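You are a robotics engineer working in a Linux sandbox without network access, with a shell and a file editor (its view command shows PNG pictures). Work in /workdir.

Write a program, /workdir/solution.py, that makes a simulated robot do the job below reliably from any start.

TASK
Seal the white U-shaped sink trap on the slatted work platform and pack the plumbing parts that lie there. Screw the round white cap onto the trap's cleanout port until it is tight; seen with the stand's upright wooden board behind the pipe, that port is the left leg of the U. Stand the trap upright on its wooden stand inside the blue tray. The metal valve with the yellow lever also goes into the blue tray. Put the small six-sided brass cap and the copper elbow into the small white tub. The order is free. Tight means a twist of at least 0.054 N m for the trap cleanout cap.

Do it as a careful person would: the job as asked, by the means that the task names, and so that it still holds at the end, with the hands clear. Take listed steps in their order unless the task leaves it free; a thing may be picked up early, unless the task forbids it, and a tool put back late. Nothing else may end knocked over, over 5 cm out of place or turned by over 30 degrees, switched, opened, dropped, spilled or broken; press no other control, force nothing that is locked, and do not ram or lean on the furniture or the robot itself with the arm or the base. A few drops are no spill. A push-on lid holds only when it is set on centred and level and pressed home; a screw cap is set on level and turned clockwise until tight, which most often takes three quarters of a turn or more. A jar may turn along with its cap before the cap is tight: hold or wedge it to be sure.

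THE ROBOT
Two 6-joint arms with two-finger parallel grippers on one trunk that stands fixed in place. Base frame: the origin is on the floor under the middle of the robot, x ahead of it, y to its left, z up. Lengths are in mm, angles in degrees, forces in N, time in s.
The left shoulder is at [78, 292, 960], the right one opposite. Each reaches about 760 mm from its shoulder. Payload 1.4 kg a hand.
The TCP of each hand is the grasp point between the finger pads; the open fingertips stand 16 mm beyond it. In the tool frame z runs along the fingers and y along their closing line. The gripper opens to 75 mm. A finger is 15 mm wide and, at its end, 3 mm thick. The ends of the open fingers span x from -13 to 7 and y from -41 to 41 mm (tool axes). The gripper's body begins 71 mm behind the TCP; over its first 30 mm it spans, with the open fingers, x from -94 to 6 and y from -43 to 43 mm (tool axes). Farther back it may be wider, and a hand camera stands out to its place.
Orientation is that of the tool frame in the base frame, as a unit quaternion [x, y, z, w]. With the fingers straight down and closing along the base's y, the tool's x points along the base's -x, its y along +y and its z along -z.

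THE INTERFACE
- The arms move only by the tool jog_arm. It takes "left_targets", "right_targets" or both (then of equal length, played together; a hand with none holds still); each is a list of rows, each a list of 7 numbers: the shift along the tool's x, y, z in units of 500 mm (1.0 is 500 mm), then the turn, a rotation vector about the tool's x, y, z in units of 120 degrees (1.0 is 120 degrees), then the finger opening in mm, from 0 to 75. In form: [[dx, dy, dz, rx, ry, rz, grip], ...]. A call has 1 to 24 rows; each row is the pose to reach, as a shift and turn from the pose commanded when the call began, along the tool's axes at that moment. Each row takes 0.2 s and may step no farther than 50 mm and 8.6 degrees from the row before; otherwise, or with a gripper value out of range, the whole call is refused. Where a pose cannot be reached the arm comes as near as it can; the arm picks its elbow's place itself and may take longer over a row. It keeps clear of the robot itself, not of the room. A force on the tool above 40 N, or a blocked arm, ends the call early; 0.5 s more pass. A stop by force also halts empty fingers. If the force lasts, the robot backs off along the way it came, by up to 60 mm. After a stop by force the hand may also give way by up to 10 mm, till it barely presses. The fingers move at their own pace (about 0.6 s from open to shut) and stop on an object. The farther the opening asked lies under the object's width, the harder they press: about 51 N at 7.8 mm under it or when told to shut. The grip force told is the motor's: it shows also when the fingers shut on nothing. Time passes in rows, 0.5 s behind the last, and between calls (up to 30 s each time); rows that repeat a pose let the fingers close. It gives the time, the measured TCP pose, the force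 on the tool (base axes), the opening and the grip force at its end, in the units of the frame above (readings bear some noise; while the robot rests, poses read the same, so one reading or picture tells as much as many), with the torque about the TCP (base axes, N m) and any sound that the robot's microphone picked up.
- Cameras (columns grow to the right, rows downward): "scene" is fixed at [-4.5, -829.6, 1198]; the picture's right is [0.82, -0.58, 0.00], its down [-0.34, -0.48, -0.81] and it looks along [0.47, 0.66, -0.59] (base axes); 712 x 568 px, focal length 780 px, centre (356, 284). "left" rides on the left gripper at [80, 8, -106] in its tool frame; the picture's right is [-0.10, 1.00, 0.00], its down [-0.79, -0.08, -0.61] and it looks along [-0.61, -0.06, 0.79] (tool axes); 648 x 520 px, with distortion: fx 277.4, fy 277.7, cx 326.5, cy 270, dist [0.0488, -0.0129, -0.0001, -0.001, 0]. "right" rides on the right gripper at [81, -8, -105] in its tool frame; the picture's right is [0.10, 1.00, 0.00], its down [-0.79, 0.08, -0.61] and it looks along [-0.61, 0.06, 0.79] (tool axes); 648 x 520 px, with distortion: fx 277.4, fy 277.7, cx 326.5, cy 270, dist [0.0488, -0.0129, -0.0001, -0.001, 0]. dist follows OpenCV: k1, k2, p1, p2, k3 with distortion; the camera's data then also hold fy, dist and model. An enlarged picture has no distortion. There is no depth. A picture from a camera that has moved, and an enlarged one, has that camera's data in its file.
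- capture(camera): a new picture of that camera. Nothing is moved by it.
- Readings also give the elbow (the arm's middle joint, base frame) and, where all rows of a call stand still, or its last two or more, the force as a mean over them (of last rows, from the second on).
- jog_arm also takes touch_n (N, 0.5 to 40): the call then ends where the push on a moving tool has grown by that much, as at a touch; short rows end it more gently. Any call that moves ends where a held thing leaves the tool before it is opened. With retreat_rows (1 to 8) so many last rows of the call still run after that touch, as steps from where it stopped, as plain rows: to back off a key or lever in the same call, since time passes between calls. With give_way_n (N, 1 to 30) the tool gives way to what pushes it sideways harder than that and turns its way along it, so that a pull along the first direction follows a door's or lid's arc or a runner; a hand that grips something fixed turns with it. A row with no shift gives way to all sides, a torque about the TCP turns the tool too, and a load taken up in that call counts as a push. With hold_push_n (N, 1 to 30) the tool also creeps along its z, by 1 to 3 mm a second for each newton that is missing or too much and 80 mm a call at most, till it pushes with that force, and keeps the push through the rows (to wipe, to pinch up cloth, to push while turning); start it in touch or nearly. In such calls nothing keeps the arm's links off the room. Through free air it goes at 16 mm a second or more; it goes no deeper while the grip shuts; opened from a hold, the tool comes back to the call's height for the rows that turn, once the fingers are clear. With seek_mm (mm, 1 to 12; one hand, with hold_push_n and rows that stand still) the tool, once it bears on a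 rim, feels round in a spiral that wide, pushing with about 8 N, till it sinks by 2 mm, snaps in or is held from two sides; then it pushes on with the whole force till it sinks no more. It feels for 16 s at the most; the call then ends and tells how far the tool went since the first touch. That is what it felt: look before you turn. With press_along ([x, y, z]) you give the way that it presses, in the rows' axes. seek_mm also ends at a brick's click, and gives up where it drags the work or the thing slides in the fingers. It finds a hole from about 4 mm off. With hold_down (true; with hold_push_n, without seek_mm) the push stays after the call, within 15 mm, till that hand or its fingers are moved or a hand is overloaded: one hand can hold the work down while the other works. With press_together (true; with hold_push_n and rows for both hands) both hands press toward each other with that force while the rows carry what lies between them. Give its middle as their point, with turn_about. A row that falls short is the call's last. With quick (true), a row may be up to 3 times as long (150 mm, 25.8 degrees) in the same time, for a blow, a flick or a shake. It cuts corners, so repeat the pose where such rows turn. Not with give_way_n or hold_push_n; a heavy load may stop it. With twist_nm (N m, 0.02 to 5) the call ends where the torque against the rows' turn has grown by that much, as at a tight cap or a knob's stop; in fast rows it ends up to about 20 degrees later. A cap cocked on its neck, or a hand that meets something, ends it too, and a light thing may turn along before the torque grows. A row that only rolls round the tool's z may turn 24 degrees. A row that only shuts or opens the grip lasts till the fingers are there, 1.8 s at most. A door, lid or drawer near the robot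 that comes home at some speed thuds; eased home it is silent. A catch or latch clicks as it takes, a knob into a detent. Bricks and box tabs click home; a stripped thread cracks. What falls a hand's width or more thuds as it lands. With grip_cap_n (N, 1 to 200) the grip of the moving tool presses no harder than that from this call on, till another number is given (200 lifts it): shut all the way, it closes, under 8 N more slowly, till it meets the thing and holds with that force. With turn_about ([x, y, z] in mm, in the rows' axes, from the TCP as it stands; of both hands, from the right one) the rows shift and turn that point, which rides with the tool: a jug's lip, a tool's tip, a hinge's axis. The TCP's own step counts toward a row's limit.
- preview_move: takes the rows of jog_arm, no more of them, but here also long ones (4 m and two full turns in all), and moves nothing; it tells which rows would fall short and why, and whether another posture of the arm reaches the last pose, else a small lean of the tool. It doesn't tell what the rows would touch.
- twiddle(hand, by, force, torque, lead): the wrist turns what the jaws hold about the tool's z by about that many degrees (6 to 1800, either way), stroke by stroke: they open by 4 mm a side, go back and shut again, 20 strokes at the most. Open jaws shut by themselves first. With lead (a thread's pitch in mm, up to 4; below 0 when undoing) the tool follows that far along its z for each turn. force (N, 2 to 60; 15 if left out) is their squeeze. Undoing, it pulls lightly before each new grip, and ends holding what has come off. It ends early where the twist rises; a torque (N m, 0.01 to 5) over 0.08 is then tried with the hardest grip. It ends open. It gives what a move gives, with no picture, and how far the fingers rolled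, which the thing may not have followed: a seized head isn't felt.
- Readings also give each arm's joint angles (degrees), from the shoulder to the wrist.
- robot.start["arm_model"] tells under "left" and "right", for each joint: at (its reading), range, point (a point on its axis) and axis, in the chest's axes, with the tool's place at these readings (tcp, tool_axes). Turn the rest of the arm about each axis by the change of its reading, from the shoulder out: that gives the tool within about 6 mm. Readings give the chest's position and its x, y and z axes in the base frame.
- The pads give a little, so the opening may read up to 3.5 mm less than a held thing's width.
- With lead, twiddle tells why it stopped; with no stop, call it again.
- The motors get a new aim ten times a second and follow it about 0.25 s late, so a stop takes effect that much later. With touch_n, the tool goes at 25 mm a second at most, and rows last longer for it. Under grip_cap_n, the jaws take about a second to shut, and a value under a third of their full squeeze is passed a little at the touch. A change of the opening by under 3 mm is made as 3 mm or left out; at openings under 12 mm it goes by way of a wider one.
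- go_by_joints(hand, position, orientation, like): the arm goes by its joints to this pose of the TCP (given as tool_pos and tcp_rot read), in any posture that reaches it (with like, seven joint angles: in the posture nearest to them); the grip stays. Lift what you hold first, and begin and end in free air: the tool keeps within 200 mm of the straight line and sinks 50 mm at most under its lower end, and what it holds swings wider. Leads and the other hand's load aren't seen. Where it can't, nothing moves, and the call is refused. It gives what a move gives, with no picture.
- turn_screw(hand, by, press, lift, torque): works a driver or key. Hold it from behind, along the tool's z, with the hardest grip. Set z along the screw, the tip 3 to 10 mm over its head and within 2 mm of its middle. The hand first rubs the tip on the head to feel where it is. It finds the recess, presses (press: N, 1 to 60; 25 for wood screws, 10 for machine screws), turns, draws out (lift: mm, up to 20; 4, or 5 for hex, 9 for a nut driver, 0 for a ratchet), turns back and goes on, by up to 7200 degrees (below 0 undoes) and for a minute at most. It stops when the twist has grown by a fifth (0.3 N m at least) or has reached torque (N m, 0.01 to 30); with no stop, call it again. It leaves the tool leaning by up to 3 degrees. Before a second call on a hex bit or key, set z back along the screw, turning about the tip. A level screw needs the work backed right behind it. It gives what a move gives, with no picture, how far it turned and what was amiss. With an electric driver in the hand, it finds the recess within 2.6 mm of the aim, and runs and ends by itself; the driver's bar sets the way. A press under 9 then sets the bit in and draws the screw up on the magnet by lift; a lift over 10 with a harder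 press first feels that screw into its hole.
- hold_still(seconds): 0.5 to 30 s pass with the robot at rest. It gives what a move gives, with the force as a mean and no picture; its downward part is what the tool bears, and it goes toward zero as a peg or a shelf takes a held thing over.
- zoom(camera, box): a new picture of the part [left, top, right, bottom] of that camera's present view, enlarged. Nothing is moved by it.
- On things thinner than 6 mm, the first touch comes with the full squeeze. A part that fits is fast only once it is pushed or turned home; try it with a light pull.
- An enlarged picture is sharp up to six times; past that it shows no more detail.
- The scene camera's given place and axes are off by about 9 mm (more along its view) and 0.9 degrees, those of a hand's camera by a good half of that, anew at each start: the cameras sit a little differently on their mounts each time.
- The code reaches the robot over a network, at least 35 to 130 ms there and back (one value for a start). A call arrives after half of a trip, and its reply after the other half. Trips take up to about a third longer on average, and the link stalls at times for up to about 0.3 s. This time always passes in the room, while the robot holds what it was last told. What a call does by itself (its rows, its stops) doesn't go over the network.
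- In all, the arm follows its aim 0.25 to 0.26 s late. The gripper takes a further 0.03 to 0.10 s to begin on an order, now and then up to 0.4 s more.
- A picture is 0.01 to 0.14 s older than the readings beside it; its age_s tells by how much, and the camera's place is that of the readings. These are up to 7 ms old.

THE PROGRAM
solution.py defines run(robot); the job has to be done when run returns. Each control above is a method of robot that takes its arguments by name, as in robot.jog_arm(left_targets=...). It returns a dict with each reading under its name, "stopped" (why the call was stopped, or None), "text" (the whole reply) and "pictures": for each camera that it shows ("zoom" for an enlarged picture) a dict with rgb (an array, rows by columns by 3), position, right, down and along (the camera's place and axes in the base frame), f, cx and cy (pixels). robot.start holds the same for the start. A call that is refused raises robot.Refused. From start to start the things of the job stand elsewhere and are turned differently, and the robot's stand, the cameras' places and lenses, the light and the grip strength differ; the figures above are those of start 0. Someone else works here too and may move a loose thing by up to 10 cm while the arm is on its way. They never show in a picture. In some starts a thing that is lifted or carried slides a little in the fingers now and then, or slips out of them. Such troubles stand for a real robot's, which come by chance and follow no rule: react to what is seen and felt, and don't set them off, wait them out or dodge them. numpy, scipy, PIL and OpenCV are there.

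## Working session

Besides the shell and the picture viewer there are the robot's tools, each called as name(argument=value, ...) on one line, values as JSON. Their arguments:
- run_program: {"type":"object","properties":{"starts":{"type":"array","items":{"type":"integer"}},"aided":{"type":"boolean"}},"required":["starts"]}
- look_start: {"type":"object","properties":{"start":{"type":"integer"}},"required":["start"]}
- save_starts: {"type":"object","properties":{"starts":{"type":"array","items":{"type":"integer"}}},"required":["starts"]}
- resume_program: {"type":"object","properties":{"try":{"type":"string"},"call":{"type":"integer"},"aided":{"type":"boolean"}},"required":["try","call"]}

Start 0 reads:
time_s: 0.0
left_tool_pos: [366.5, 155.9, 781.7]
left_tcp_rot: [0.001, 1.0, -0.001, 0.01]
left_ft_force: [0.3, -0.4, 0.7]
left_wrist_torque: [0.0, 0.03, 0.02]
left_opening: 75.2
left_finger_force: 0.0
left_joint angles: [22.5, 35.5, 0.0, 105.3, 38.1, 90.3, 22.4]
left_elbow: [220.0, 234.2, 1175.0]
right_tool_pos: [442.6, -252.0, 825.9]
right_tcp_rot: [-0.001, 1.0, 0.004, 0.004]
right_ft_force: [1.1, 0.1, -0.3]
right_wrist_torque: [0.02, 0.03, 0.02]
right_opening: 75.2
right_finger_force: 0.0
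right_joint angles: [6.2, 40.9, 0.0, 84.5, 54.1, 89.6, 6.1]
right_elbow: [251.9, -278.9, 1159.8]
chest position: [-0.1, 0.0, 959.9]
chest axes: [[1.0, 0.0, 0.0], [0.0, 1.0, 0.0], [0.0, 0.0, 1.0]]
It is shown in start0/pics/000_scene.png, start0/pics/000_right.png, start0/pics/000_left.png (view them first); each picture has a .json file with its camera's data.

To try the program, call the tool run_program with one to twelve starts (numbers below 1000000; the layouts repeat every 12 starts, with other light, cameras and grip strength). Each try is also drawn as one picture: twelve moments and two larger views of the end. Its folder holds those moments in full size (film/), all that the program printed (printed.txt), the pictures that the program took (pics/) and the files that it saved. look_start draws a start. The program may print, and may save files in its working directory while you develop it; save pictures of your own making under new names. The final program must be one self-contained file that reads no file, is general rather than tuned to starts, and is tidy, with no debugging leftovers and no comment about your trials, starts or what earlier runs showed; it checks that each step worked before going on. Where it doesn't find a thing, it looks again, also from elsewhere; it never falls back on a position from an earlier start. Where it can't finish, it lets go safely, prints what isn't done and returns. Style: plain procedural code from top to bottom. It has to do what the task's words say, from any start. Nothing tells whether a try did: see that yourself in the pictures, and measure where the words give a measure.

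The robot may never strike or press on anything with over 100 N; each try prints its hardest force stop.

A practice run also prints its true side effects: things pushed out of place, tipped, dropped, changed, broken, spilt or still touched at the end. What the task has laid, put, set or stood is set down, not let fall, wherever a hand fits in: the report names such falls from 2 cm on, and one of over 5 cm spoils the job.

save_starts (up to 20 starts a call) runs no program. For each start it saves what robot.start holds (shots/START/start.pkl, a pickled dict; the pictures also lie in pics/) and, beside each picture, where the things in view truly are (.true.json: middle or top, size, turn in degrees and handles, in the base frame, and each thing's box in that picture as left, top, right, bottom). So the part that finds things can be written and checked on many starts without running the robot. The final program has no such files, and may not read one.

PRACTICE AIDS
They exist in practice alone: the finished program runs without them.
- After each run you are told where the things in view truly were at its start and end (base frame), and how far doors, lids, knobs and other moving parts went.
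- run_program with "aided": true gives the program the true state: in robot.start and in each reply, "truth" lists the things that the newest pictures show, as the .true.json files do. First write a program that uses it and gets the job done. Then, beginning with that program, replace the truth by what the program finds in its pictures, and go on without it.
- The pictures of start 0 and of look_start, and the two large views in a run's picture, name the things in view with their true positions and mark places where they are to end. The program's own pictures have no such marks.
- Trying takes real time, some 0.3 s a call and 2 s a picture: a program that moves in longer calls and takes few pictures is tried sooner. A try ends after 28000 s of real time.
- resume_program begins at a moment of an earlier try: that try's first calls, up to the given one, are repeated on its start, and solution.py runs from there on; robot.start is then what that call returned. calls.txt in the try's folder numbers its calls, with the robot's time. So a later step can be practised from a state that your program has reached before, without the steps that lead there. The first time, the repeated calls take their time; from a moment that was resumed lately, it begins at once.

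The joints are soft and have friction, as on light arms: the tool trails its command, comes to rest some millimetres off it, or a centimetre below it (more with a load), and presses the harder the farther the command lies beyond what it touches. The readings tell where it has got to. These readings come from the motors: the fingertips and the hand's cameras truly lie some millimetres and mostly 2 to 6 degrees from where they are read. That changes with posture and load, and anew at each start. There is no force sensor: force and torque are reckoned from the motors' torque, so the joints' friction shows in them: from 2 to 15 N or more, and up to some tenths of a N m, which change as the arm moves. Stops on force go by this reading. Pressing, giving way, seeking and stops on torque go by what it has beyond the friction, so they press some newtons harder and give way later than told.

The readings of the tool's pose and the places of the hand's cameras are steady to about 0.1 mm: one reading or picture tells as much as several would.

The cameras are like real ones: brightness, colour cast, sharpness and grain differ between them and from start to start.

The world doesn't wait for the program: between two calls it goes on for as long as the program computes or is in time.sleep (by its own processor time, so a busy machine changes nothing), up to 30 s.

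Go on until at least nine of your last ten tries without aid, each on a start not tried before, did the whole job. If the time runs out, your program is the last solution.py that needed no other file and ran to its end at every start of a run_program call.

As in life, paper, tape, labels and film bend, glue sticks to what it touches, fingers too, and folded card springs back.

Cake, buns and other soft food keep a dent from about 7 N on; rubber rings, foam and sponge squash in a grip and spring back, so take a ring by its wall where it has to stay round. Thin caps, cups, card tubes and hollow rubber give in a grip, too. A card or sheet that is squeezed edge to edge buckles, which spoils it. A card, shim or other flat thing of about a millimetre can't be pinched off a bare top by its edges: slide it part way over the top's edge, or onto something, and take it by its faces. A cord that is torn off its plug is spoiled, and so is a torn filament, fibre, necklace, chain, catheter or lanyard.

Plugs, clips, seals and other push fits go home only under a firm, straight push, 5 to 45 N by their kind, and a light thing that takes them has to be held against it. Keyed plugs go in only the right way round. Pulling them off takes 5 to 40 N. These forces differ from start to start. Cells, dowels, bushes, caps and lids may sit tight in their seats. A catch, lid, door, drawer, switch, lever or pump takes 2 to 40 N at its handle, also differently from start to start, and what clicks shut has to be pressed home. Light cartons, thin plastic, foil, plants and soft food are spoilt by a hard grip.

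```bash
cd /workdir; ls -laR . | head -50; cat start0/pics/*.json; nproc; free -g; python3 -c "import cv2, scipy, numpy; print(cv2.__version__, scipy.__version__, numpy.__version__)"; python3 --version
```

```text
.:
total 16
drwxr-xr-x  4 agent agent 4096 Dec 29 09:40 .
drwxr-xr-x 22 root  root  4096 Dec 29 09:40 ..
drwxr-xr-x  2 agent agent 4096 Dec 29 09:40 pics
drwxr-xr-x  3 agent agent 4096 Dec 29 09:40 start0

./pics:
total 8
drwxr-xr-x 2 agent agent 4096 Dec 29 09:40 .
drwxr-xr-x 4 agent agent 4096 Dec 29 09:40 ..

./start0:
total 12
drwxr-xr-x 3 agent agent 4096 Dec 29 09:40 .
drwxr-xr-x 4 agent agent 4096 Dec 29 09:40 ..
drwxr-xr-x 2 agent agent 4096 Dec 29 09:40 pics

./start0/pics:
total 1584
drwxr-xr-x 2 agent agent   4096 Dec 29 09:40 .
drwxr-xr-x 3 agent agent   4096 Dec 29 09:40 ..
-rw-r--r-- 1 agent agent    275 Jan  1  1970 000_left.json
-rw-r--r-- 1 agent agent 456569 Jan  1  1970 000_left.png
-rw-r--r-- 1 agent agent    275 Jan  1  1970 000_right.json
-rw-r--r-- 1 agent agent 480990 Jan  1  1970 000_right.png
-rw-r--r-- 1 agent agent    195 Jan  1  1970 000_scene.json
-rw-r--r-- 1 agent agent 658654 Jan  1  1970 000_scene.png
{"position": [285.6, 164.6, 885.8], "right": [0.1012, 0.9949, -0.0005], "down": [0.7739, -0.0784, 0.6284], "along": [0.6252, -0.064, -0.7779], "f": 277.4, "cx": 326.5, "cy": 270.0, "fy": 277.7, "dist": [0.0488, -0.0129, -0.0001, -0.001, 0], "model": "radial", "age_s": 0.036}{"position": [361.4, -261.3, 930.9], "right": [-0.0981, 0.9951, 0.0069], "down": [0.7814, 0.0727, 0.6198], "along": [0.6163, 0.0662, -0.7848], "f": 277.4, "cx": 326.5, "cy": 270.0, "fy": 277.7, "dist": [0.0488, -0.0129, -0.0001, -0.001, 0], "model": "radial", "age_s": 0.033}{"position": [-4.5, -829.6, 1198.0], "right": [0.8178, -0.5755, 0.0], "down": [-0.338,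 -0.4803, -0.8094], "along": [0.4658, 0.6619, -0.5873], "f": 780.3, "cx": 356.0, "cy": 284.0, "age_s": 0.041}2
               total        used        free      shared  buff/cache   available
Mem:               3           0           3           0           0           3
Swap:              0           0           0
4.12.0 1.16.1 2.3.5
Python 3.13.15
```

View /workdir/start0/pics/000_scene.png

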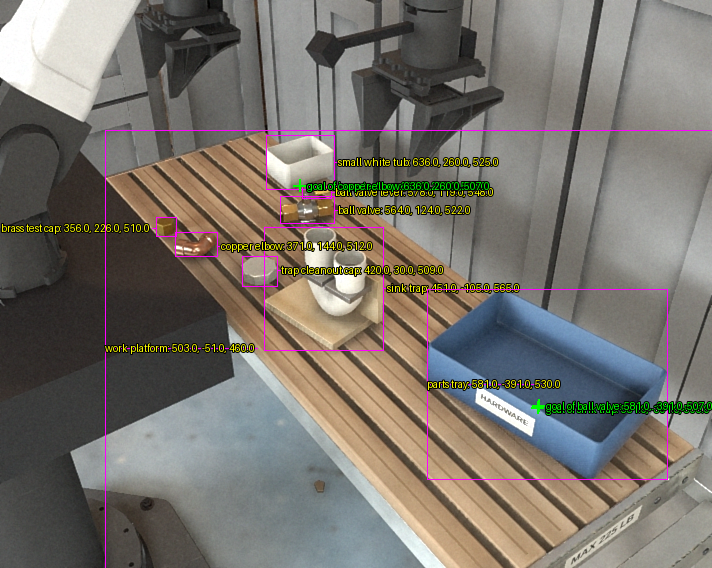

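View /workdir/start0/pics/000_right.png

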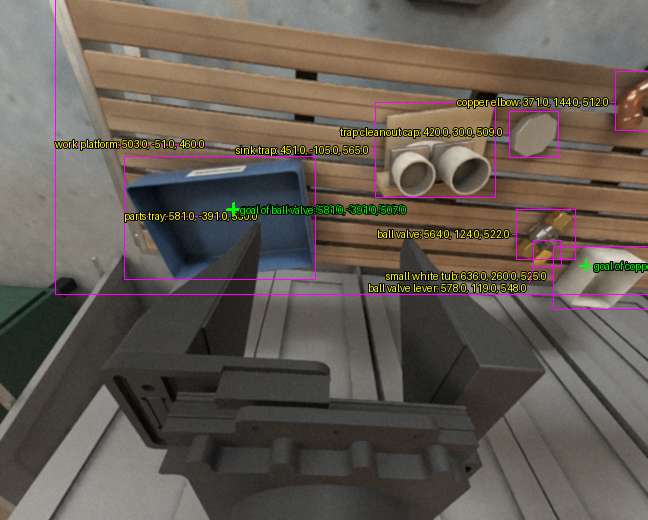

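View /workdir/start0/pics/000_left.png

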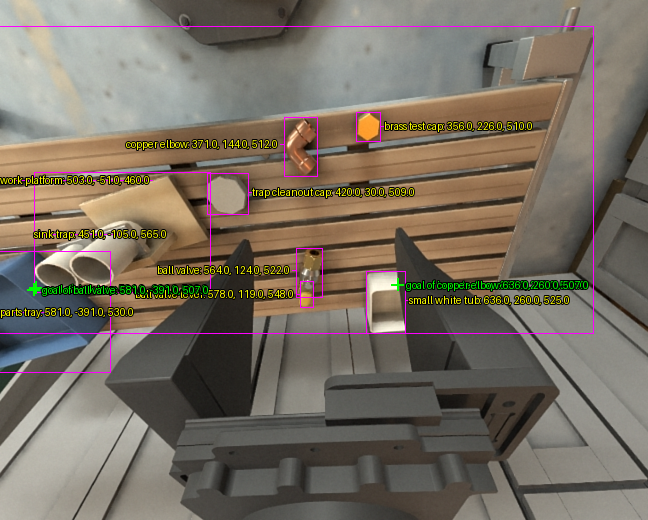

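save_starts(starts=[0,1,2,3,4,5,6,7,8,9,10,11,12,13,14,15,16,17,18,19])

```text
shots/0: start.pkl, pics/000_scene.true.json, pics/000_right.true.json, pics/000_left.true.json
shots/1: start.pkl, pics/000_scene.true.json, pics/000_right.true.json, pics/000_left.true.json
shots/2: start.pkl, pics/000_scene.true.json, pics/000_right.true.json, pics/000_left.true.json
shots/3: start.pkl, pics/000_scene.true.json, pics/000_right.true.json, pics/000_left.true.json
shots/4: start.pkl, pics/000_scene.true.json, pics/000_right.true.json, pics/000_left.true.json
shots/5: start.pkl, pics/000_scene.true.json, pics/000_right.true.json, pics/000_left.true.json
shots/6: start.pkl, pics/000_scene.true.json, pics/000_right.true.json, pics/000_left.true.json
shots/7: start.pkl, pics/000_scene.true.json, pics/000_right.true.json, pics/000_left.true.json
shots/8: start.pkl, pics/000_scene.true.json, pics/000_right.true.json, pics/000_left.true.json
shots/9: start.pkl, pics/000_scene.true.json, pics/000_right.true.json, pics/000_left.true.json
shots/10: start.pkl, pics/000_scene.true.json, pics/000_right.true.json, pics/000_left.true.json
shots/11: start.pkl, pics/000_scene.true.json, pics/000_right.true.json, pics/000_left.true.json
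shots/12: start.pkl, pics/000_scene.true.json, pics/000_right.true.json, pics/000_left.true.json
shots/13: start.pkl, pics/000_scene.true.json, pics/000_right.true.json, pics/000_left.true.json
shots/14: start.pkl, pics/000_scene.true.json, pics/000_right.true.json, pics/000_left.true.json
shots/15: start.pkl, pics/000_scene.true.json, pics/000_right.true.json, pics/000_left.true.json
shots/16: start.pkl, pics/000_scene.true.json, pics/000_right.true.json, pics/000_left.true.json
shots/17: start.pkl, pics/000_scene.true.json, pics/000_right.true.json, pics/000_left.true.json
shots/18: start.pkl, pics/000_scene.true.json, pics/000_right.true.json, pics/000_left.true.json
shots/19: start.pkl, pics/000_scene.true.json, pics/000_right.true.json, pics/000_left.true.json
```

```bash
cd /workdir; ls shots/0 shots/0/pics; cat shots/0/pics/000_scene.true.json; echo; python3 -c "
import pickle
d=pickle.load(open('shots/0/start.pkl','rb'))
for k,v in d.items():
    if k=='pictures':
        for c,p in v.items(): print(c,{a:(b.shape if hasattr(b,'shape') and a=='rgb' else b) for a,b in p.items()})
    else: print(k,repr(v))
"
```

```text
shots/0:
pics
start.pkl

shots/0/pics:
000_left.json
000_left.png
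000_left.true.json
000_right.json
000_right.png
000_right.true.json
000_scene.json
000_scene.png
000_scene.true.json
{"time_s": 0.0, "things": [{"name": "sink trap", "centre": [451.0, -105.0, 565.0], "size": [155.0, 100.0, 130.0], "yaw": -79.0, "tilt": 0, "foot_top_z": [500.0, 630.0], "box": [264, 227, 383, 350]}, {"name": "parts tray", "top": [581.0, -391.0, 503.0], "size": [228.0, 148.0], "yaw": -78.0}, {"name": "brass test cap", "centre": [356.0, 226.0, 510.0], "size": [30.0, 26.0, 20.0], "yaw": 83.0, "tilt": 0, "foot_top_z": [500.0, 520.0], "box": [156, 217, 176, 236]}, {"name": "small white tub", "centre": [636.0, 260.0, 525.0], "size": [100.0, 80.0, 50.0], "yaw": 179.0, "tilt": 0, "foot_top_z": [500.0, 550.0], "box": [266, 135, 334, 189]}, {"name": "copper elbow", "centre": [371.0, 144.0, 512.0], "size": [48.0, 48.0, 25.0], "yaw": -54.0, "tilt": 0, "foot_top_z": [500.0, 525.0], "box": [175, 232, 217, 256]}, {"name": "ball valve", "centre": [564.0, 124.0, 522.0], "size": [85.0, 34.0, 44.0], "yaw": -19.0, "tilt": 0, "foot_top_z": [500.0, 544.0], "box": [280, 196, 334, 223]}, {"name": "parts tray", "centre": [581.0, -391.0, 530.0], "size": [240.0, 160.0, 60.0], "yaw": -78.0, "tilt": 0, "foot_top_z": [500.0, 560.0], "box": [427, 289, 667, 479]}, {"name": "trap cleanout cap", "centre": [420.0, 30.0, 509.0], "size": [54.0, 54.0, 18.0], "yaw": 0.0, "tilt": 0, "foot_top_z": [500.0, 518.0], "box": [242, 256, 277, 286]}, {"name": "ball valve lever", "centre": [578.0, 119.0, 548.0], "handles": [[592.0, 114.0, 551.0]], "moves": "turns", "axis": [0.0, 0.0, -1.0], "pivot": [564.0, 124.0, 545.0], "now": 0.0, "shut_open": [90.0, 0.0], "box": [302, 186, 331, 198]}, {"name": "work platform", "centre": [503.0, -51.0, 460.0], "size": [1113.0, 424.0, 80.0], "yaw": 90.0, "tilt": 0, "foot_top_z":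 [420.0, 500.0], "box": [105, 130, 712, 568]}]}
stopped None
text 'time_s: 0.0\nleft_tool_pos: [366.5, 155.9, 781.7]\nleft_tcp_rot: [0.001, 1.0, -0.001, 0.01]\nleft_ft_force: [0.3, -0.4, 0.7]\nleft_wrist_torque: [0.0, 0.03, 0.02]\nleft_opening: 75.2\nleft_finger_force: 0.0\nleft_joint angles: [22.5, 35.5, 0.0, 105.3, 38.1, 90.3, 22.4]\nleft_elbow: [220.0, 234.2, 1175.0]\nright_tool_pos: [442.6, -252.0, 825.9]\nright_tcp_rot: [-0.001, 1.0, 0.004, 0.004]\nright_ft_force: [1.1, 0.1, -0.3]\nright_wrist_torque: [0.02, 0.03, 0.02]\nright_opening: 75.2\nright_finger_force: 0.0\nright_joint angles: [6.2, 40.9, 0.0, 84.5, 54.1, 89.6, 6.1]\nright_elbow: [251.9, -278.9, 1159.8]\nchest position: [-0.1, 0.0, 959.9]\nchest axes: [[1.0, 0.0, 0.0], [0.0, 1.0, 0.0], [0.0, 0.0, 1.0]]'
time_s 0.0
left_tool_pos [366.5, 155.9, 781.7]
left_tcp_rot [0.001, 1.0, -0.001, 0.01]
left_ft_force [0.3, -0.4, 0.7]
left_wrist_torque [0.0, 0.03, 0.02]
left_opening 75.2
left_finger_force 0.0
left_joint angles [22.5, 35.5, 0.0, 105.3, 38.1, 90.3, 22.4]
left_elbow [220.0, 234.2, 1175.0]
right_tool_pos [442.6, -252.0, 825.9]
right_tcp_rot [-0.001, 1.0, 0.004, 0.004]
right_ft_force [1.1, 0.1, -0.3]
right_wrist_torque [0.02, 0.03, 0.02]
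right_opening 75.2
right_finger_force 0.0
right_joint angles [6.2, 40.9, 0.0, 84.5, 54.1, 89.6, 6.1]
right_elbow [251.9, -278.9, 1159.8]
chest position [-0.1, 0.0, 959.9]
chest axes [[1.0, 0.0, 0.0], [0.0, 1.0, 0.0], [0.0, 0.0, 1.0]]
scene {'position': array([  -4.5, -829.6, 1198. ]), 'right': array([ 0.8178, -0.5755,  0.    ]), 'down': array([-0.338 , -0.4803, -0.8094]), 'along': array([ 0.4658,  0.6619, -0.5873]), 'f': 780.3, 'cx': 356.0, 'cy': 284.0, 'age_s': 0.041, 'rgb': (568, 712, 3)}
right {'position': array([ 361.4, -261.3,  930.9]), 'right': array([-0.0981,  0.9951,  0.0069]), 'down': array([0.7814, 0.0727, 0.6198]), 'along': array([ 0.6163,  0.0662, -0.7848]), 'f': 277.4, 'cx': 326.5, 'cy': 270.0, 'fy': 277.7, 'dist': array([ 0.0488, -0.0129, -0.0001, -0.001 ,  0.    ]), 'model': 'radial', 'age_s': 0.033, 'rgb': (520, 648, 3)}
left {'position': array([285.6, 164.6, 885.8]), 'right': array([ 1.012e-01,  9.949e-01, -5.000e-04]), 'down': array([ 0.7739, -0.0784,  0.6284]), 'along': array([ 0.6252, -0.064 , -0.7779]), 'f': 277.4, 'cx': 326.5, 'cy': 270.0, 'fy': 277.7, 'dist': array([ 0.0488, -0.0129, -0.0001, -0.001 ,  0.    ]), 'model': 'radial', 'age_s': 0.036, 'rgb': (520, 648, 3)}
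arm_model {'left': {'at': [22.53, 35.48, 0.0, 105.35, 38.09, 90.33, 22.37], 'range': [[-148.0, 173.0], [-88.0, 118.0], [0.0, 0.0], [2.0, 175.0], [-88.0, 88.0], [2.0, 178.0], [-118.0, 118.0]], 'point': [[60.0, 300.0, -40.9], [78.5, 292.3, 0.0], [78.5, 292.3, 0.0], [220.0, 233.6, 215.0], [405.9, 156.5, 62.9], [443.7, 140.9, -10.3], [407.9, 155.9, -46.3]], 'axis': [[0.0, 0.0, -1.0], [0.3831, 0.9237, 0.0], [0.0, 0.0, 0.0], [0.3831, 0.9237, 0.0], [0.3831, 0.9237, 0.0], [0.9235, -0.383, 0.0188], [-0.0196, 0.0019, 0.9998]], 'slides': [False, False, False, False, False, False, False], 'tcp': [366.5, 155.8, -178.2], 'tool_axes': [[-0.9998, 0.0026, -0.0196], [0.0026, 1.0, -0.0019], [0.0196, -0.0019, -0.9998]]}, 'right': {'at': [6.24, 40.87, 0.0, 84.55, 54.09, 89.57, 6.14], 'range': [[-148.0, 173.0], [-88.0, 118.0], [0.0, 0.0], [2.0, 175.0], [-88.0, 88.0], [2.0, 178.0], [-118.0, 118.0]], 'point': [[60.0, -300.0, -40.9], [79.9, -297.8, 0.0], [79.9, -297.8, 0.0], [251.6, -279.0, 199.6], [484.6, -253.5, 106.5], [524.5, -249.2, 32.9], [485.6, -253.2, -2.8]], 'axis': [[0.0, 0.0, 1.0], [-0.1088, 0.9941, 0.0], [0.0, 0.0, 0.0], [-0.1088, 0.9941, 0.0], [-0.1088, 0.9941, 0.0], [-0.994, -0.1088, -0.0086], [0.0077, 0.0084, -0.9999]], 'slides': [False, False, False, False, False, False, False], 'tcp': [442.6, -252.1, -134.1], 'tool_axes': [[-1.0, -0.0018, -0.0077], [-0.0019, 1.0, 0.0084], [0.0077, 0.0084, -0.9999]]}}
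```

```bash
cd /workdir; python3 -c "
import json,pickle
for s in range(20):
    seen={}
    for c in ('scene','left','right'):
        for t in json.load(open(f'shots/{s}/pics/000_{c}.true.json'))['things']:
            if 'centre' in t and 'size' in t: seen.setdefault(t['name'],t)
    d=pickle.load(open(f'shots/{s}/start.pkl','rb'))
    print('---',s,d['left_tool_pos'],d['right_tool_pos'],d['pictures']['scene']['position'],d['pictures']['scene']['f'],d['chest position'])
    for n in sorted(seen):
        t=seen[n]; print('   ',n,t['centre'],t['size'],t['yaw'],t['tilt'],t['foot_top_z'])
"
python3 -c "
from PIL import Image
for k in range(2):
    W=Image.new('RGB',(712*3,568*2))
    for i in range(6):
        W.paste(Image.open(f'/workdir/shots/{k*6+i}/pics/000_scene.png'),((i%3)*712,(i//3)*568))
    W.save(f'/workdir/m{k}.png')
"
```

```text
--- 0 [366.5, 155.9, 781.7] [442.6, -252.0, 825.9] [  -4.5 -829.6 1198. ] 780.3 [-0.1, 0.0, 959.9]
    ball valve [564.0, 124.0, 522.0] [85.0, 34.0, 44.0] -19.0 0 [500.0, 544.0]
    brass test cap [356.0, 226.0, 510.0] [30.0, 26.0, 20.0] 83.0 0 [500.0, 520.0]
    copper elbow [371.0, 144.0, 512.0] [48.0, 48.0, 25.0] -54.0 0 [500.0, 525.0]
    parts tray [581.0, -391.0, 530.0] [240.0, 160.0, 60.0] -78.0 0 [500.0, 560.0]
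    sink trap [451.0, -105.0, 565.0] [155.0, 100.0, 130.0] -79.0 0 [500.0, 630.0]
    small white tub [636.0, 260.0, 525.0] [100.0, 80.0, 50.0] 179.0 0 [500.0, 550.0]
    trap cleanout cap [420.0, 30.0, 509.0] [54.0, 54.0, 18.0] 0.0 0 [500.0, 518.0]
    work platform [503.0, -51.0, 460.0] [1113.0, 424.0, 80.0] 90.0 0 [420.0, 500.0]
--- 1 [373.4, 129.3, 844.8] [359.5, -163.9, 803.9] [ 898.2  608.5 1633.5] 780.3 [0.1, -0.1, 960.0]
    ball valve [565.0, 50.0, 522.0] [85.0, 34.0, 44.0] 56.0 0 [500.0, 544.0]
    brass test cap [452.0, 134.0, 510.0] [30.0, 26.0, 20.0] -178.0 0 [500.0, 520.0]
    copper elbow [469.0, 357.0, 513.0] [48.0, 48.0, 25.0] -169.0 7 [496.0, 529.0]
    parts tray [583.0, -265.0, 530.0] [240.0, 160.0, 60.0] -178.0 0 [500.0, 560.0]
    sink trap [541.0, -108.0, 565.0] [155.0, 100.0, 130.0] -69.0 0 [500.0, 630.0]
    small white tub [594.0, 250.0, 525.0] [100.0, 80.0, 50.0] 141.0 0 [500.0, 550.0]
    trap cleanout cap [420.0, 30.0, 509.0] [54.0, 54.0, 18.0] 0.0 0 [500.0, 518.0]
    work platform [503.0, -51.0, 460.0] [1113.0, 424.0, 80.0] 90.0 0 [420.0, 500.0]
--- 2 [334.2, 259.6, 826.3] [372.2, -127.9, 800.6] [ 807.8  629.2 1301.3] 505.7 [-0.0, 0.1, 959.9]
    ball valve [526.0, 130.0, 522.0] [85.0, 34.0, 44.0] -18.0 0 [500.0, 544.0]
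    brass test cap [544.0, 198.0, 510.0] [30.0, 26.0, 20.0] 82.0 0 [500.0, 520.0]
    copper elbow [444.0, 351.0, 512.0] [48.0, 48.0, 25.0] -161.0 0 [500.0, 525.0]
    parts tray [472.0, -216.0, 530.0] [240.0, 160.0, 60.0] -170.0 0 [500.0, 560.0]
    sink trap [568.0, -11.0, 565.0] [155.0, 100.0, 130.0] 150.0 0 [500.0, 630.0]
    small white tub [583.0, 405.0, 525.0] [100.0, 80.0, 50.0] 108.0 0 [500.0, 550.0]
    trap cleanout cap [420.0, 80.0, 509.0] [54.0, 54.0, 18.0] 0.0 0 [500.0, 518.0]
    work platform [503.0, -1.0, 460.0] [1113.0, 424.0, 80.0] 90.0 0 [420.0, 500.0]
--- 3 [344.5, 196.4, 821.4] [363.5, -155.0, 821.4] [ 640.2 -697.7 1340.6] 604.5 [-0.1, 0.0, 959.7]
    ball valve [589.0, 174.0, 522.0] [85.0, 34.0, 44.0] -167.0 0 [500.0, 544.0]
    brass test cap [436.0, 229.0, 510.0] [30.0, 26.0, 20.0] -55.0 0 [500.0, 520.0]
    copper elbow [369.0, 318.0, 512.0] [48.0, 48.0, 25.0] 41.0 0 [500.0, 525.0]
    parts tray [554.0, -365.0, 530.0] [240.0, 160.0, 60.0] -18.0 0 [500.0, 560.0]
    sink trap [425.0, -57.0, 565.0] [155.0, 100.0, 130.0] -98.0 0 [500.0, 630.0]
    small white tub [561.0, 353.0, 525.0] [100.0, 80.0, 50.0] -30.0 0 [500.0, 550.0]
    trap cleanout cap [420.0, 80.0, 509.0] [54.0, 54.0, 18.0] 0.0 0 [500.0, 518.0]
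    work platform [503.0, -1.0, 460.0] [1113.0, 424.0, 80.0] 90.0 0 [420.0, 500.0]
--- 4 [352.8, 181.9, 778.4] [377.5, -112.7, 851.4] [ 793.8 -623.9 1235.6] 676.8 [0.0, 0.1, 960.1]
    ball valve [639.0, 58.0, 522.0] [85.0, 34.0, 44.0] 179.0 0 [500.0, 544.0]
    brass test cap [508.0, 75.0, 510.0] [30.0, 26.0, 20.0] 35.0 0 [500.0, 520.0]
    copper elbow [443.0, 380.0, 512.0] [48.0, 48.0, 25.0] 140.0 0 [500.0, 525.0]
    parts tray [425.0, -307.0, 530.0] [240.0, 160.0, 60.0] 3.0 0 [500.0, 560.0]
    sink trap [499.0, -101.0, 565.0] [155.0, 100.0, 130.0] -102.0 0 [500.0, 630.0]
    small white tub [556.0, 376.0, 525.0] [100.0, 80.0, 50.0] -149.0 0 [500.0, 550.0]
    trap cleanout cap [420.0, 30.0, 509.0] [54.0, 54.0, 18.0] 0.0 0 [500.0, 518.0]
    work platform [503.0, -51.0, 460.0] [1113.0, 424.0, 80.0] 90.0 0 [420.0, 500.0]
--- 5 [396.3, 144.5, 786.5] [367.5, -145.6, 865.6] [ 917.9  761.6 1537. ] 725.7 [0.0, 0.0, 960.0]
    ball valve [523.0, 100.0, 522.0] [85.0, 34.0, 44.0] -137.0 0 [500.0, 544.0]
    brass test cap [359.0, 85.0, 510.0] [30.0, 26.0, 20.0] 110.0 0 [500.0, 520.0]
    copper elbow [376.0, 165.0, 512.0] [48.0, 48.0, 25.0] -124.0 0 [500.0, 525.0]
    parts tray [466.0, -370.0, 530.0] [240.0, 160.0, 60.0] 117.0 0 [500.0, 560.0]
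    sink trap [595.0, -106.0, 565.0] [155.0, 100.0, 130.0] 110.0 0 [500.0, 630.0]
    small white tub [618.0, 257.0, 525.0] [100.0, 80.0, 50.0] -114.0 0 [500.0, 550.0]
    trap cleanout cap [420.0, 30.0, 509.0] [54.0, 54.0, 18.0] 0.0 0 [500.0, 518.0]
    work platform [503.0, -51.0, 460.0] [1113.0, 424.0, 80.0] 90.0 0 [420.0, 500.0]
--- 6 [378.3, 116.0, 788.9] [386.5, -250.3, 795.0] [ 872.5  501.4 1221.9] 561.4 [-0.0, -0.1, 960.1]
    ball valve [634.0, 32.0, 522.0] [85.0, 34.0, 44.0] -2.0 0 [500.0, 544.0]
    brass test cap [510.0, 91.0, 510.0] [30.0, 26.0, 20.0] 110.0 0 [500.0, 520.0]
    copper elbow [371.0, 230.0, 512.0] [48.0, 48.0, 25.0] -153.0 0 [500.0, 525.0]
    parts tray [518.0, -398.0, 530.0] [240.0, 160.0, 60.0] 172.0 0 [500.0, 560.0]
    sink trap [514.0, -152.0, 565.0] [155.0, 100.0, 130.0] 117.0 0 [500.0, 630.0]
    small white tub [526.0, 272.0, 525.0] [100.0, 80.0, 50.0] 33.0 0 [500.0, 550.0]
    trap cleanout cap [420.0, 30.0, 509.0] [54.0, 54.0, 18.0] 0.0 0 [500.0, 518.0]
    work platform [503.0, -51.0, 460.0] [1113.0, 424.0, 80.0] 90.0 0 [420.0, 500.0]
--- 7 [372.9, 133.3, 782.8] [450.2, -288.7, 809.8] [ 714.7 -688.2 1273.6] 625.6 [-0.1, 0.0, 959.9]
    ball valve [663.0, 61.0, 522.0] [85.0, 34.0, 44.0] -121.0 0 [500.0, 544.0]
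    brass test cap [511.0, 80.0, 510.0] [30.0, 26.0, 20.0] 71.0 0 [500.0, 520.0]
    copper elbow [485.0, 183.0, 512.0] [48.0, 48.0, 25.0] 54.0 0 [500.0, 525.0]
    parts tray [644.0, -340.0, 530.0] [240.0, 160.0, 60.0] 179.0 0 [500.0, 560.0]
    sink trap [463.0, -151.0, 565.0] [155.0, 100.0, 130.0] -106.0 0 [500.0, 630.0]
    small white tub [631.0, 307.0, 525.0] [100.0, 80.0, 50.0] 31.0 0 [500.0, 550.0]
    trap cleanout cap [470.0, -20.0, 509.0] [54.0, 54.0, 18.0] 0.0 0 [500.0, 518.0]
    work platform [553.0, -101.0, 460.0] [1113.0, 424.0, 80.0] 90.0 0 [420.0, 500.0]
--- 8 [359.4, 158.9, 873.4] [370.4, -134.3, 876.3] [ 812.   377.3 1418.2] 571.3 [0.1, 0.0, 960.1]
    ball valve [583.0, 105.0, 522.0] [85.0, 34.0, 44.0] 32.0 0 [500.0, 544.0]
    brass test cap [362.0, 195.0, 510.0] [30.0, 26.0, 20.0] -170.0 0 [500.0, 520.0]
    copper elbow [444.0, 212.0, 512.0] [48.0, 48.0, 25.0] -148.0 0 [500.0, 525.0]
    parts tray [556.0, -377.0, 530.0] [240.0, 160.0, 60.0] 115.0 0 [500.0, 560.0]
    sink trap [501.0, -59.0, 565.0] [155.0, 100.0, 130.0] -76.0 0 [500.0, 630.0]
    small white tub [555.0, 302.0, 525.0] [100.0, 80.0, 50.0] -110.0 0 [500.0, 550.0]
    trap cleanout cap [420.0, 80.0, 509.0] [54.0, 54.0, 18.0] 0.0 0 [500.0, 518.0]
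    work platform [503.0, -1.0, 460.0] [1113.0, 424.0, 80.0] 90.0 0 [420.0, 500.0]
--- 9 [373.8, 130.2, 837.1] [399.1, -201.8, 807.3] [ 769.7  391.7 1293.9] 550.9 [0.1, -0.0, 959.8]
    ball valve [489.0, 100.0, 522.0] [85.0, 34.0, 44.0] -176.0 0 [500.0, 545.0]
    brass test cap [412.0, 53.0, 510.0] [30.0, 26.0, 20.0] 144.0 0 [500.0, 520.0]
    copper elbow [406.0, 175.0, 512.0] [48.0, 48.0, 25.0] -5.0 0 [500.0, 525.0]
    parts tray [428.0, -443.0, 530.0] [240.0, 160.0, 60.0] 73.0 0 [500.0, 560.0]
    sink trap [550.0, -98.0, 565.0] [155.0, 100.0, 130.0] 65.0 0 [500.0, 630.0]
    small white tub [488.0, 199.0, 525.0] [100.0, 80.0, 50.0] 89.0 0 [500.0, 550.0]
    trap cleanout cap [420.0, -20.0, 509.0] [54.0, 54.0, 18.0] 0.0 0 [500.0, 518.0]
    work platform [503.0, -101.0, 460.0] [1113.0, 424.0, 80.0] 90.0 0 [420.0, 500.0]
--- 10 [371.7, 137.4, 815.8] [411.5, -190.3, 840.5] [ 769.7 -677.4 1125.2] 646.7 [-0.1, 0.0, 960.0]
    ball valve [563.0, 92.0, 522.0] [85.0, 34.0, 44.0] -157.0 0 [500.0, 545.0]
    brass test cap [304.0, 196.0, 510.0] [30.0, 26.0, 20.0] -27.0 0 [500.0, 520.0]
    copper elbow [375.0, 108.0, 512.0] [48.0, 48.0, 25.0] -129.0 0 [500.0, 525.0]
    parts tray [536.0, -336.0, 530.0] [240.0, 160.0, 60.0] 8.0 0 [500.0, 560.0]
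    sink trap [511.0, -105.0, 565.0] [155.0, 100.0, 130.0] 42.0 0 [500.0, 630.0]
    small white tub [413.0, 278.0, 525.0] [100.0, 80.0, 50.0] -27.0 0 [500.0, 550.0]
    trap cleanout cap [370.0, -20.0, 509.0] [54.0, 54.0, 18.0] 0.0 0 [500.0, 518.0]
    work platform [453.0, -101.0, 460.0] [1113.0, 424.0, 80.0] 90.0 0 [420.0, 500.0]
--- 11 [373.0, 200.5, 870.8] [353.5, -175.7, 841.1] [  226.5 -1004.7  1441.9] 764.8 [0.0, 0.2, 959.8]
    ball valve [549.0, 153.0, 522.0] [85.0, 34.0, 44.0] 98.0 0 [500.0, 544.0]
    brass test cap [305.0, 124.0, 510.0] [30.0, 26.0, 20.0] -97.0 0 [500.0, 520.0]
    copper elbow [335.0, 377.0, 513.0] [48.0, 48.0, 25.0] 46.0 5 [497.0, 528.0]
    parts tray [479.0, -328.0, 530.0] [240.0, 160.0, 60.0] 13.0 0 [500.0, 560.0]
    sink trap [385.0, -116.0, 565.0] [155.0, 100.0, 130.0] -12.0 0 [500.0, 630.0]
    small white tub [345.0, 264.0, 525.0] [100.0, 80.0, 50.0] 0.0 0 [500.0, 550.0]
    trap cleanout cap [370.0, 30.0, 509.0] [54.0, 54.0, 18.0] 0.0 0 [500.0, 518.0]
    work platform [453.0, -51.0, 460.0] [1113.0, 424.0, 80.0] 90.0 0 [420.0, 500.0]
--- 12 [439.6, 196.4, 782.4] [407.3, -175.0, 808.9] [ 928.5  750.  1532.5] 760.8 [0.2, 0.1, 960.2]
    ball valve [564.0, 124.0, 522.0] [85.0, 34.0, 44.0] -19.0 0 [500.0, 544.0]
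    brass test cap [356.0, 226.0, 510.0] [30.0, 26.0, 20.0] 83.0 0 [500.0, 520.0]
    copper elbow [371.0, 144.0, 512.0] [48.0, 48.0, 25.0] -54.0 0 [500.0, 525.0]
    parts tray [581.0, -391.0, 530.0] [240.0, 160.0, 60.0] -78.0 0 [500.0, 560.0]
    sink trap [451.0, -105.0, 565.0] [155.0, 100.0, 130.0] -79.0 0 [500.0, 630.0]
    small white tub [636.0, 260.0, 525.0] [100.0, 80.0, 50.0] 179.0 0 [500.0, 550.0]
    trap cleanout cap [420.0, 30.0, 509.0] [54.0, 54.0, 18.0] 0.0 0 [500.0, 518.0]
    work platform [503.0, -51.0, 460.0] [1113.0, 424.0, 80.0] 90.0 0 [420.0, 500.0]
--- 13 [356.3, 171.9, 826.1] [418.0, -220.7, 870.7] [ 802.1  487.4 1303.5] 548.4 [-0.1, 0.0, 960.1]
    ball valve [565.0, 50.0, 522.0] [85.0, 34.0, 44.0] 56.0 0 [500.0, 544.0]
    brass test cap [452.0, 134.0, 510.0] [30.0, 26.0, 20.0] -178.0 0 [500.0, 520.0]
    copper elbow [469.0, 357.0, 513.0] [48.0, 48.0, 25.0] -169.0 7 [496.0, 529.0]
    parts tray [583.0, -265.0, 530.0] [240.0, 160.0, 60.0] -178.0 0 [500.0, 560.0]
    sink trap [541.0, -108.0, 565.0] [155.0, 100.0, 130.0] -69.0 0 [500.0, 630.0]
    small white tub [594.0, 250.0, 525.0] [100.0, 80.0, 50.0] 141.0 0 [500.0, 550.0]
    trap cleanout cap [420.0, 30.0, 509.0] [54.0, 54.0, 18.0] 0.0 0 [500.0, 518.0]
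    work platform [503.0, -51.0, 460.0] [1113.0, 424.0, 80.0] 90.0 0 [420.0, 500.0]
--- 14 [354.9, 227.6, 781.6] [378.1, -107.2, 827.5] [ 707.8  522.1 1432.1] 481.3 [-0.1, 0.1, 960.1]
    ball valve [526.0, 130.0, 522.0] [85.0, 34.0, 44.0] -18.0 0 [500.0, 544.0]
    brass test cap [544.0, 198.0, 510.0] [30.0, 26.0, 20.0] 82.0 0 [500.0, 520.0]
    copper elbow [444.0, 351.0, 512.0] [48.0, 48.0, 25.0] -161.0 0 [500.0, 525.0]
    parts tray [472.0, -216.0, 530.0] [240.0, 160.0, 60.0] -170.0 0 [500.0, 560.0]
    sink trap [568.0, -11.0, 565.0] [155.0, 100.0, 130.0] 150.0 0 [500.0, 630.0]
    small white tub [583.0, 405.0, 525.0] [100.0, 80.0, 50.0] 108.0 0 [500.0, 550.0]
    trap cleanout cap [420.0, 80.0, 509.0] [54.0, 54.0, 18.0] 0.0 0 [500.0, 518.0]
    work platform [503.0, -1.0, 460.0] [1113.0, 424.0, 80.0] 90.0 0 [420.0, 500.0]
--- 15 [392.7, 168.1, 842.7] [379.3, -106.9, 787.3] [ 698.8 -680.4 1334.4] 621.2 [0.1, -0.0, 960.1]
    ball valve [589.0, 174.0, 522.0] [85.0, 34.0, 44.0] -167.0 0 [500.0, 544.0]
    brass test cap [436.0, 229.0, 510.0] [30.0, 26.0, 20.0] -55.0 0 [500.0, 520.0]
    copper elbow [369.0, 318.0, 512.0] [48.0, 48.0, 25.0] 41.0 0 [500.0, 525.0]
    parts tray [554.0, -365.0, 530.0] [240.0, 160.0, 60.0] -18.0 0 [500.0, 560.0]
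    sink trap [425.0, -57.0, 565.0] [155.0, 100.0, 130.0] -98.0 0 [500.0, 630.0]
    small white tub [561.0, 353.0, 525.0] [100.0, 80.0, 50.0] -30.0 0 [500.0, 550.0]
    trap cleanout cap [420.0, 80.0, 509.0] [54.0, 54.0, 18.0] 0.0 0 [500.0, 518.0]
    work platform [503.0, -1.0, 460.0] [1113.0, 424.0, 80.0] 90.0 0 [420.0, 500.0]
--- 16 [374.2, 129.4, 828.8] [377.7, -112.6, 831.8] [ 751.2 -466.9 1402.4] 652.0 [-0.0, 0.1, 960.2]
    ball valve [639.0, 58.0, 522.0] [85.0, 34.0, 44.0] 179.0 0 [500.0, 544.0]
    brass test cap [508.0, 75.0, 510.0] [30.0, 26.0, 20.0] 35.0 0 [500.0, 520.0]
    copper elbow [443.0, 380.0, 512.0] [48.0, 48.0, 25.0] 140.0 0 [500.0, 525.0]
    parts tray [425.0, -307.0, 530.0] [240.0, 160.0, 60.0] 3.0 0 [500.0, 560.0]
    sink trap [499.0, -101.0, 565.0] [155.0, 100.0, 130.0] -102.0 0 [500.0, 630.0]
    small white tub [556.0, 376.0, 525.0] [100.0, 80.0, 50.0] -149.0 0 [500.0, 550.0]
    trap cleanout cap [420.0, 30.0, 509.0] [54.0, 54.0, 18.0] 0.0 0 [500.0, 518.0]
    work platform [503.0, -51.0, 460.0] [1113.0, 424.0, 80.0] 90.0 0 [420.0, 500.0]
--- 17 [362.9, 159.3, 864.2] [365.3, -153.0, 801.1] [ 910.9  689.1 1609.3] 707.1 [-0.2, -0.2, 960.0]
    ball valve [523.0, 100.0, 522.0] [85.0, 34.0, 44.0] -137.0 0 [500.0, 544.0]
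    brass test cap [359.0, 85.0, 510.0] [30.0, 26.0, 20.0] 110.0 0 [500.0, 520.0]
    copper elbow [376.0, 165.0, 512.0] [48.0, 48.0, 25.0] -124.0 0 [500.0, 525.0]
    parts tray [466.0, -370.0, 530.0] [240.0, 160.0, 60.0] 117.0 0 [500.0, 560.0]
    sink trap [595.0, -106.0, 565.0] [155.0, 100.0, 130.0] 110.0 0 [500.0, 630.0]
    small white tub [618.0, 257.0, 525.0] [100.0, 80.0, 50.0] -114.0 0 [500.0, 550.0]
    trap cleanout cap [420.0, 30.0, 509.0] [54.0, 54.0, 18.0] 0.0 0 [500.0, 518.0]
    work platform [503.0, -51.0, 460.0] [1113.0, 424.0, 80.0] 90.0 0 [420.0, 500.0]
--- 18 [369.7, 140.6, 804.0] [340.5, -201.9, 780.4] [ 813.8  635.3 1654.9] 720.7 [-0.2, 0.0, 960.0]
    ball valve [634.0, 32.0, 522.0] [85.0, 34.0, 44.0] -2.0 0 [500.0, 544.0]
    brass test cap [510.0, 91.0, 510.0] [30.0, 26.0, 20.0] 110.0 0 [500.0, 520.0]
    copper elbow [371.0, 230.0, 512.0] [48.0, 48.0, 25.0] -153.0 0 [500.0, 525.0]
    parts tray [518.0, -398.0, 530.0] [240.0, 160.0, 60.0] 172.0 0 [500.0, 560.0]
    sink trap [514.0, -152.0, 565.0] [155.0, 100.0, 130.0] 117.0 0 [500.0, 630.0]
    small white tub [526.0, 272.0, 525.0] [100.0, 80.0, 50.0] 33.0 0 [500.0, 550.0]
    trap cleanout cap [420.0, 30.0, 509.0] [54.0, 54.0, 18.0] 0.0 0 [500.0, 518.0]
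    work platform [503.0, -51.0, 460.0] [1113.0, 424.0, 80.0] 90.0 0 [420.0, 500.0]
--- 19 [401.8, 128.3, 796.4] [347.5, -189.2, 831.4] [ 684.6 -512.7 1435.8] 594.3 [-0.0, 0.1, 960.3]
    ball valve [663.0, 61.0, 522.0] [85.0, 34.0, 44.0] -121.0 0 [500.0, 544.0]
    brass test cap [511.0, 80.0, 510.0] [30.0, 26.0, 20.0] 71.0 0 [500.0, 520.0]
    copper elbow [485.0, 183.0, 512.0] [48.0, 48.0, 25.0] 54.0 0 [500.0, 525.0]
    parts tray [644.0, -340.0, 530.0] [240.0, 160.0, 60.0] 179.0 0 [500.0, 560.0]
    sink trap [463.0, -151.0, 565.0] [155.0, 100.0, 130.0] -106.0 0 [500.0, 630.0]
    small white tub [631.0, 307.0, 525.0] [100.0, 80.0, 50.0] 31.0 0 [500.0, 550.0]
    trap cleanout cap [470.0, -20.0, 509.0] [54.0, 54.0, 18.0] 0.0 0 [500.0, 518.0]
    work platform [553.0, -101.0, 460.0] [1113.0, 424.0, 80.0] 90.0 0 [420.0, 500.0]
```

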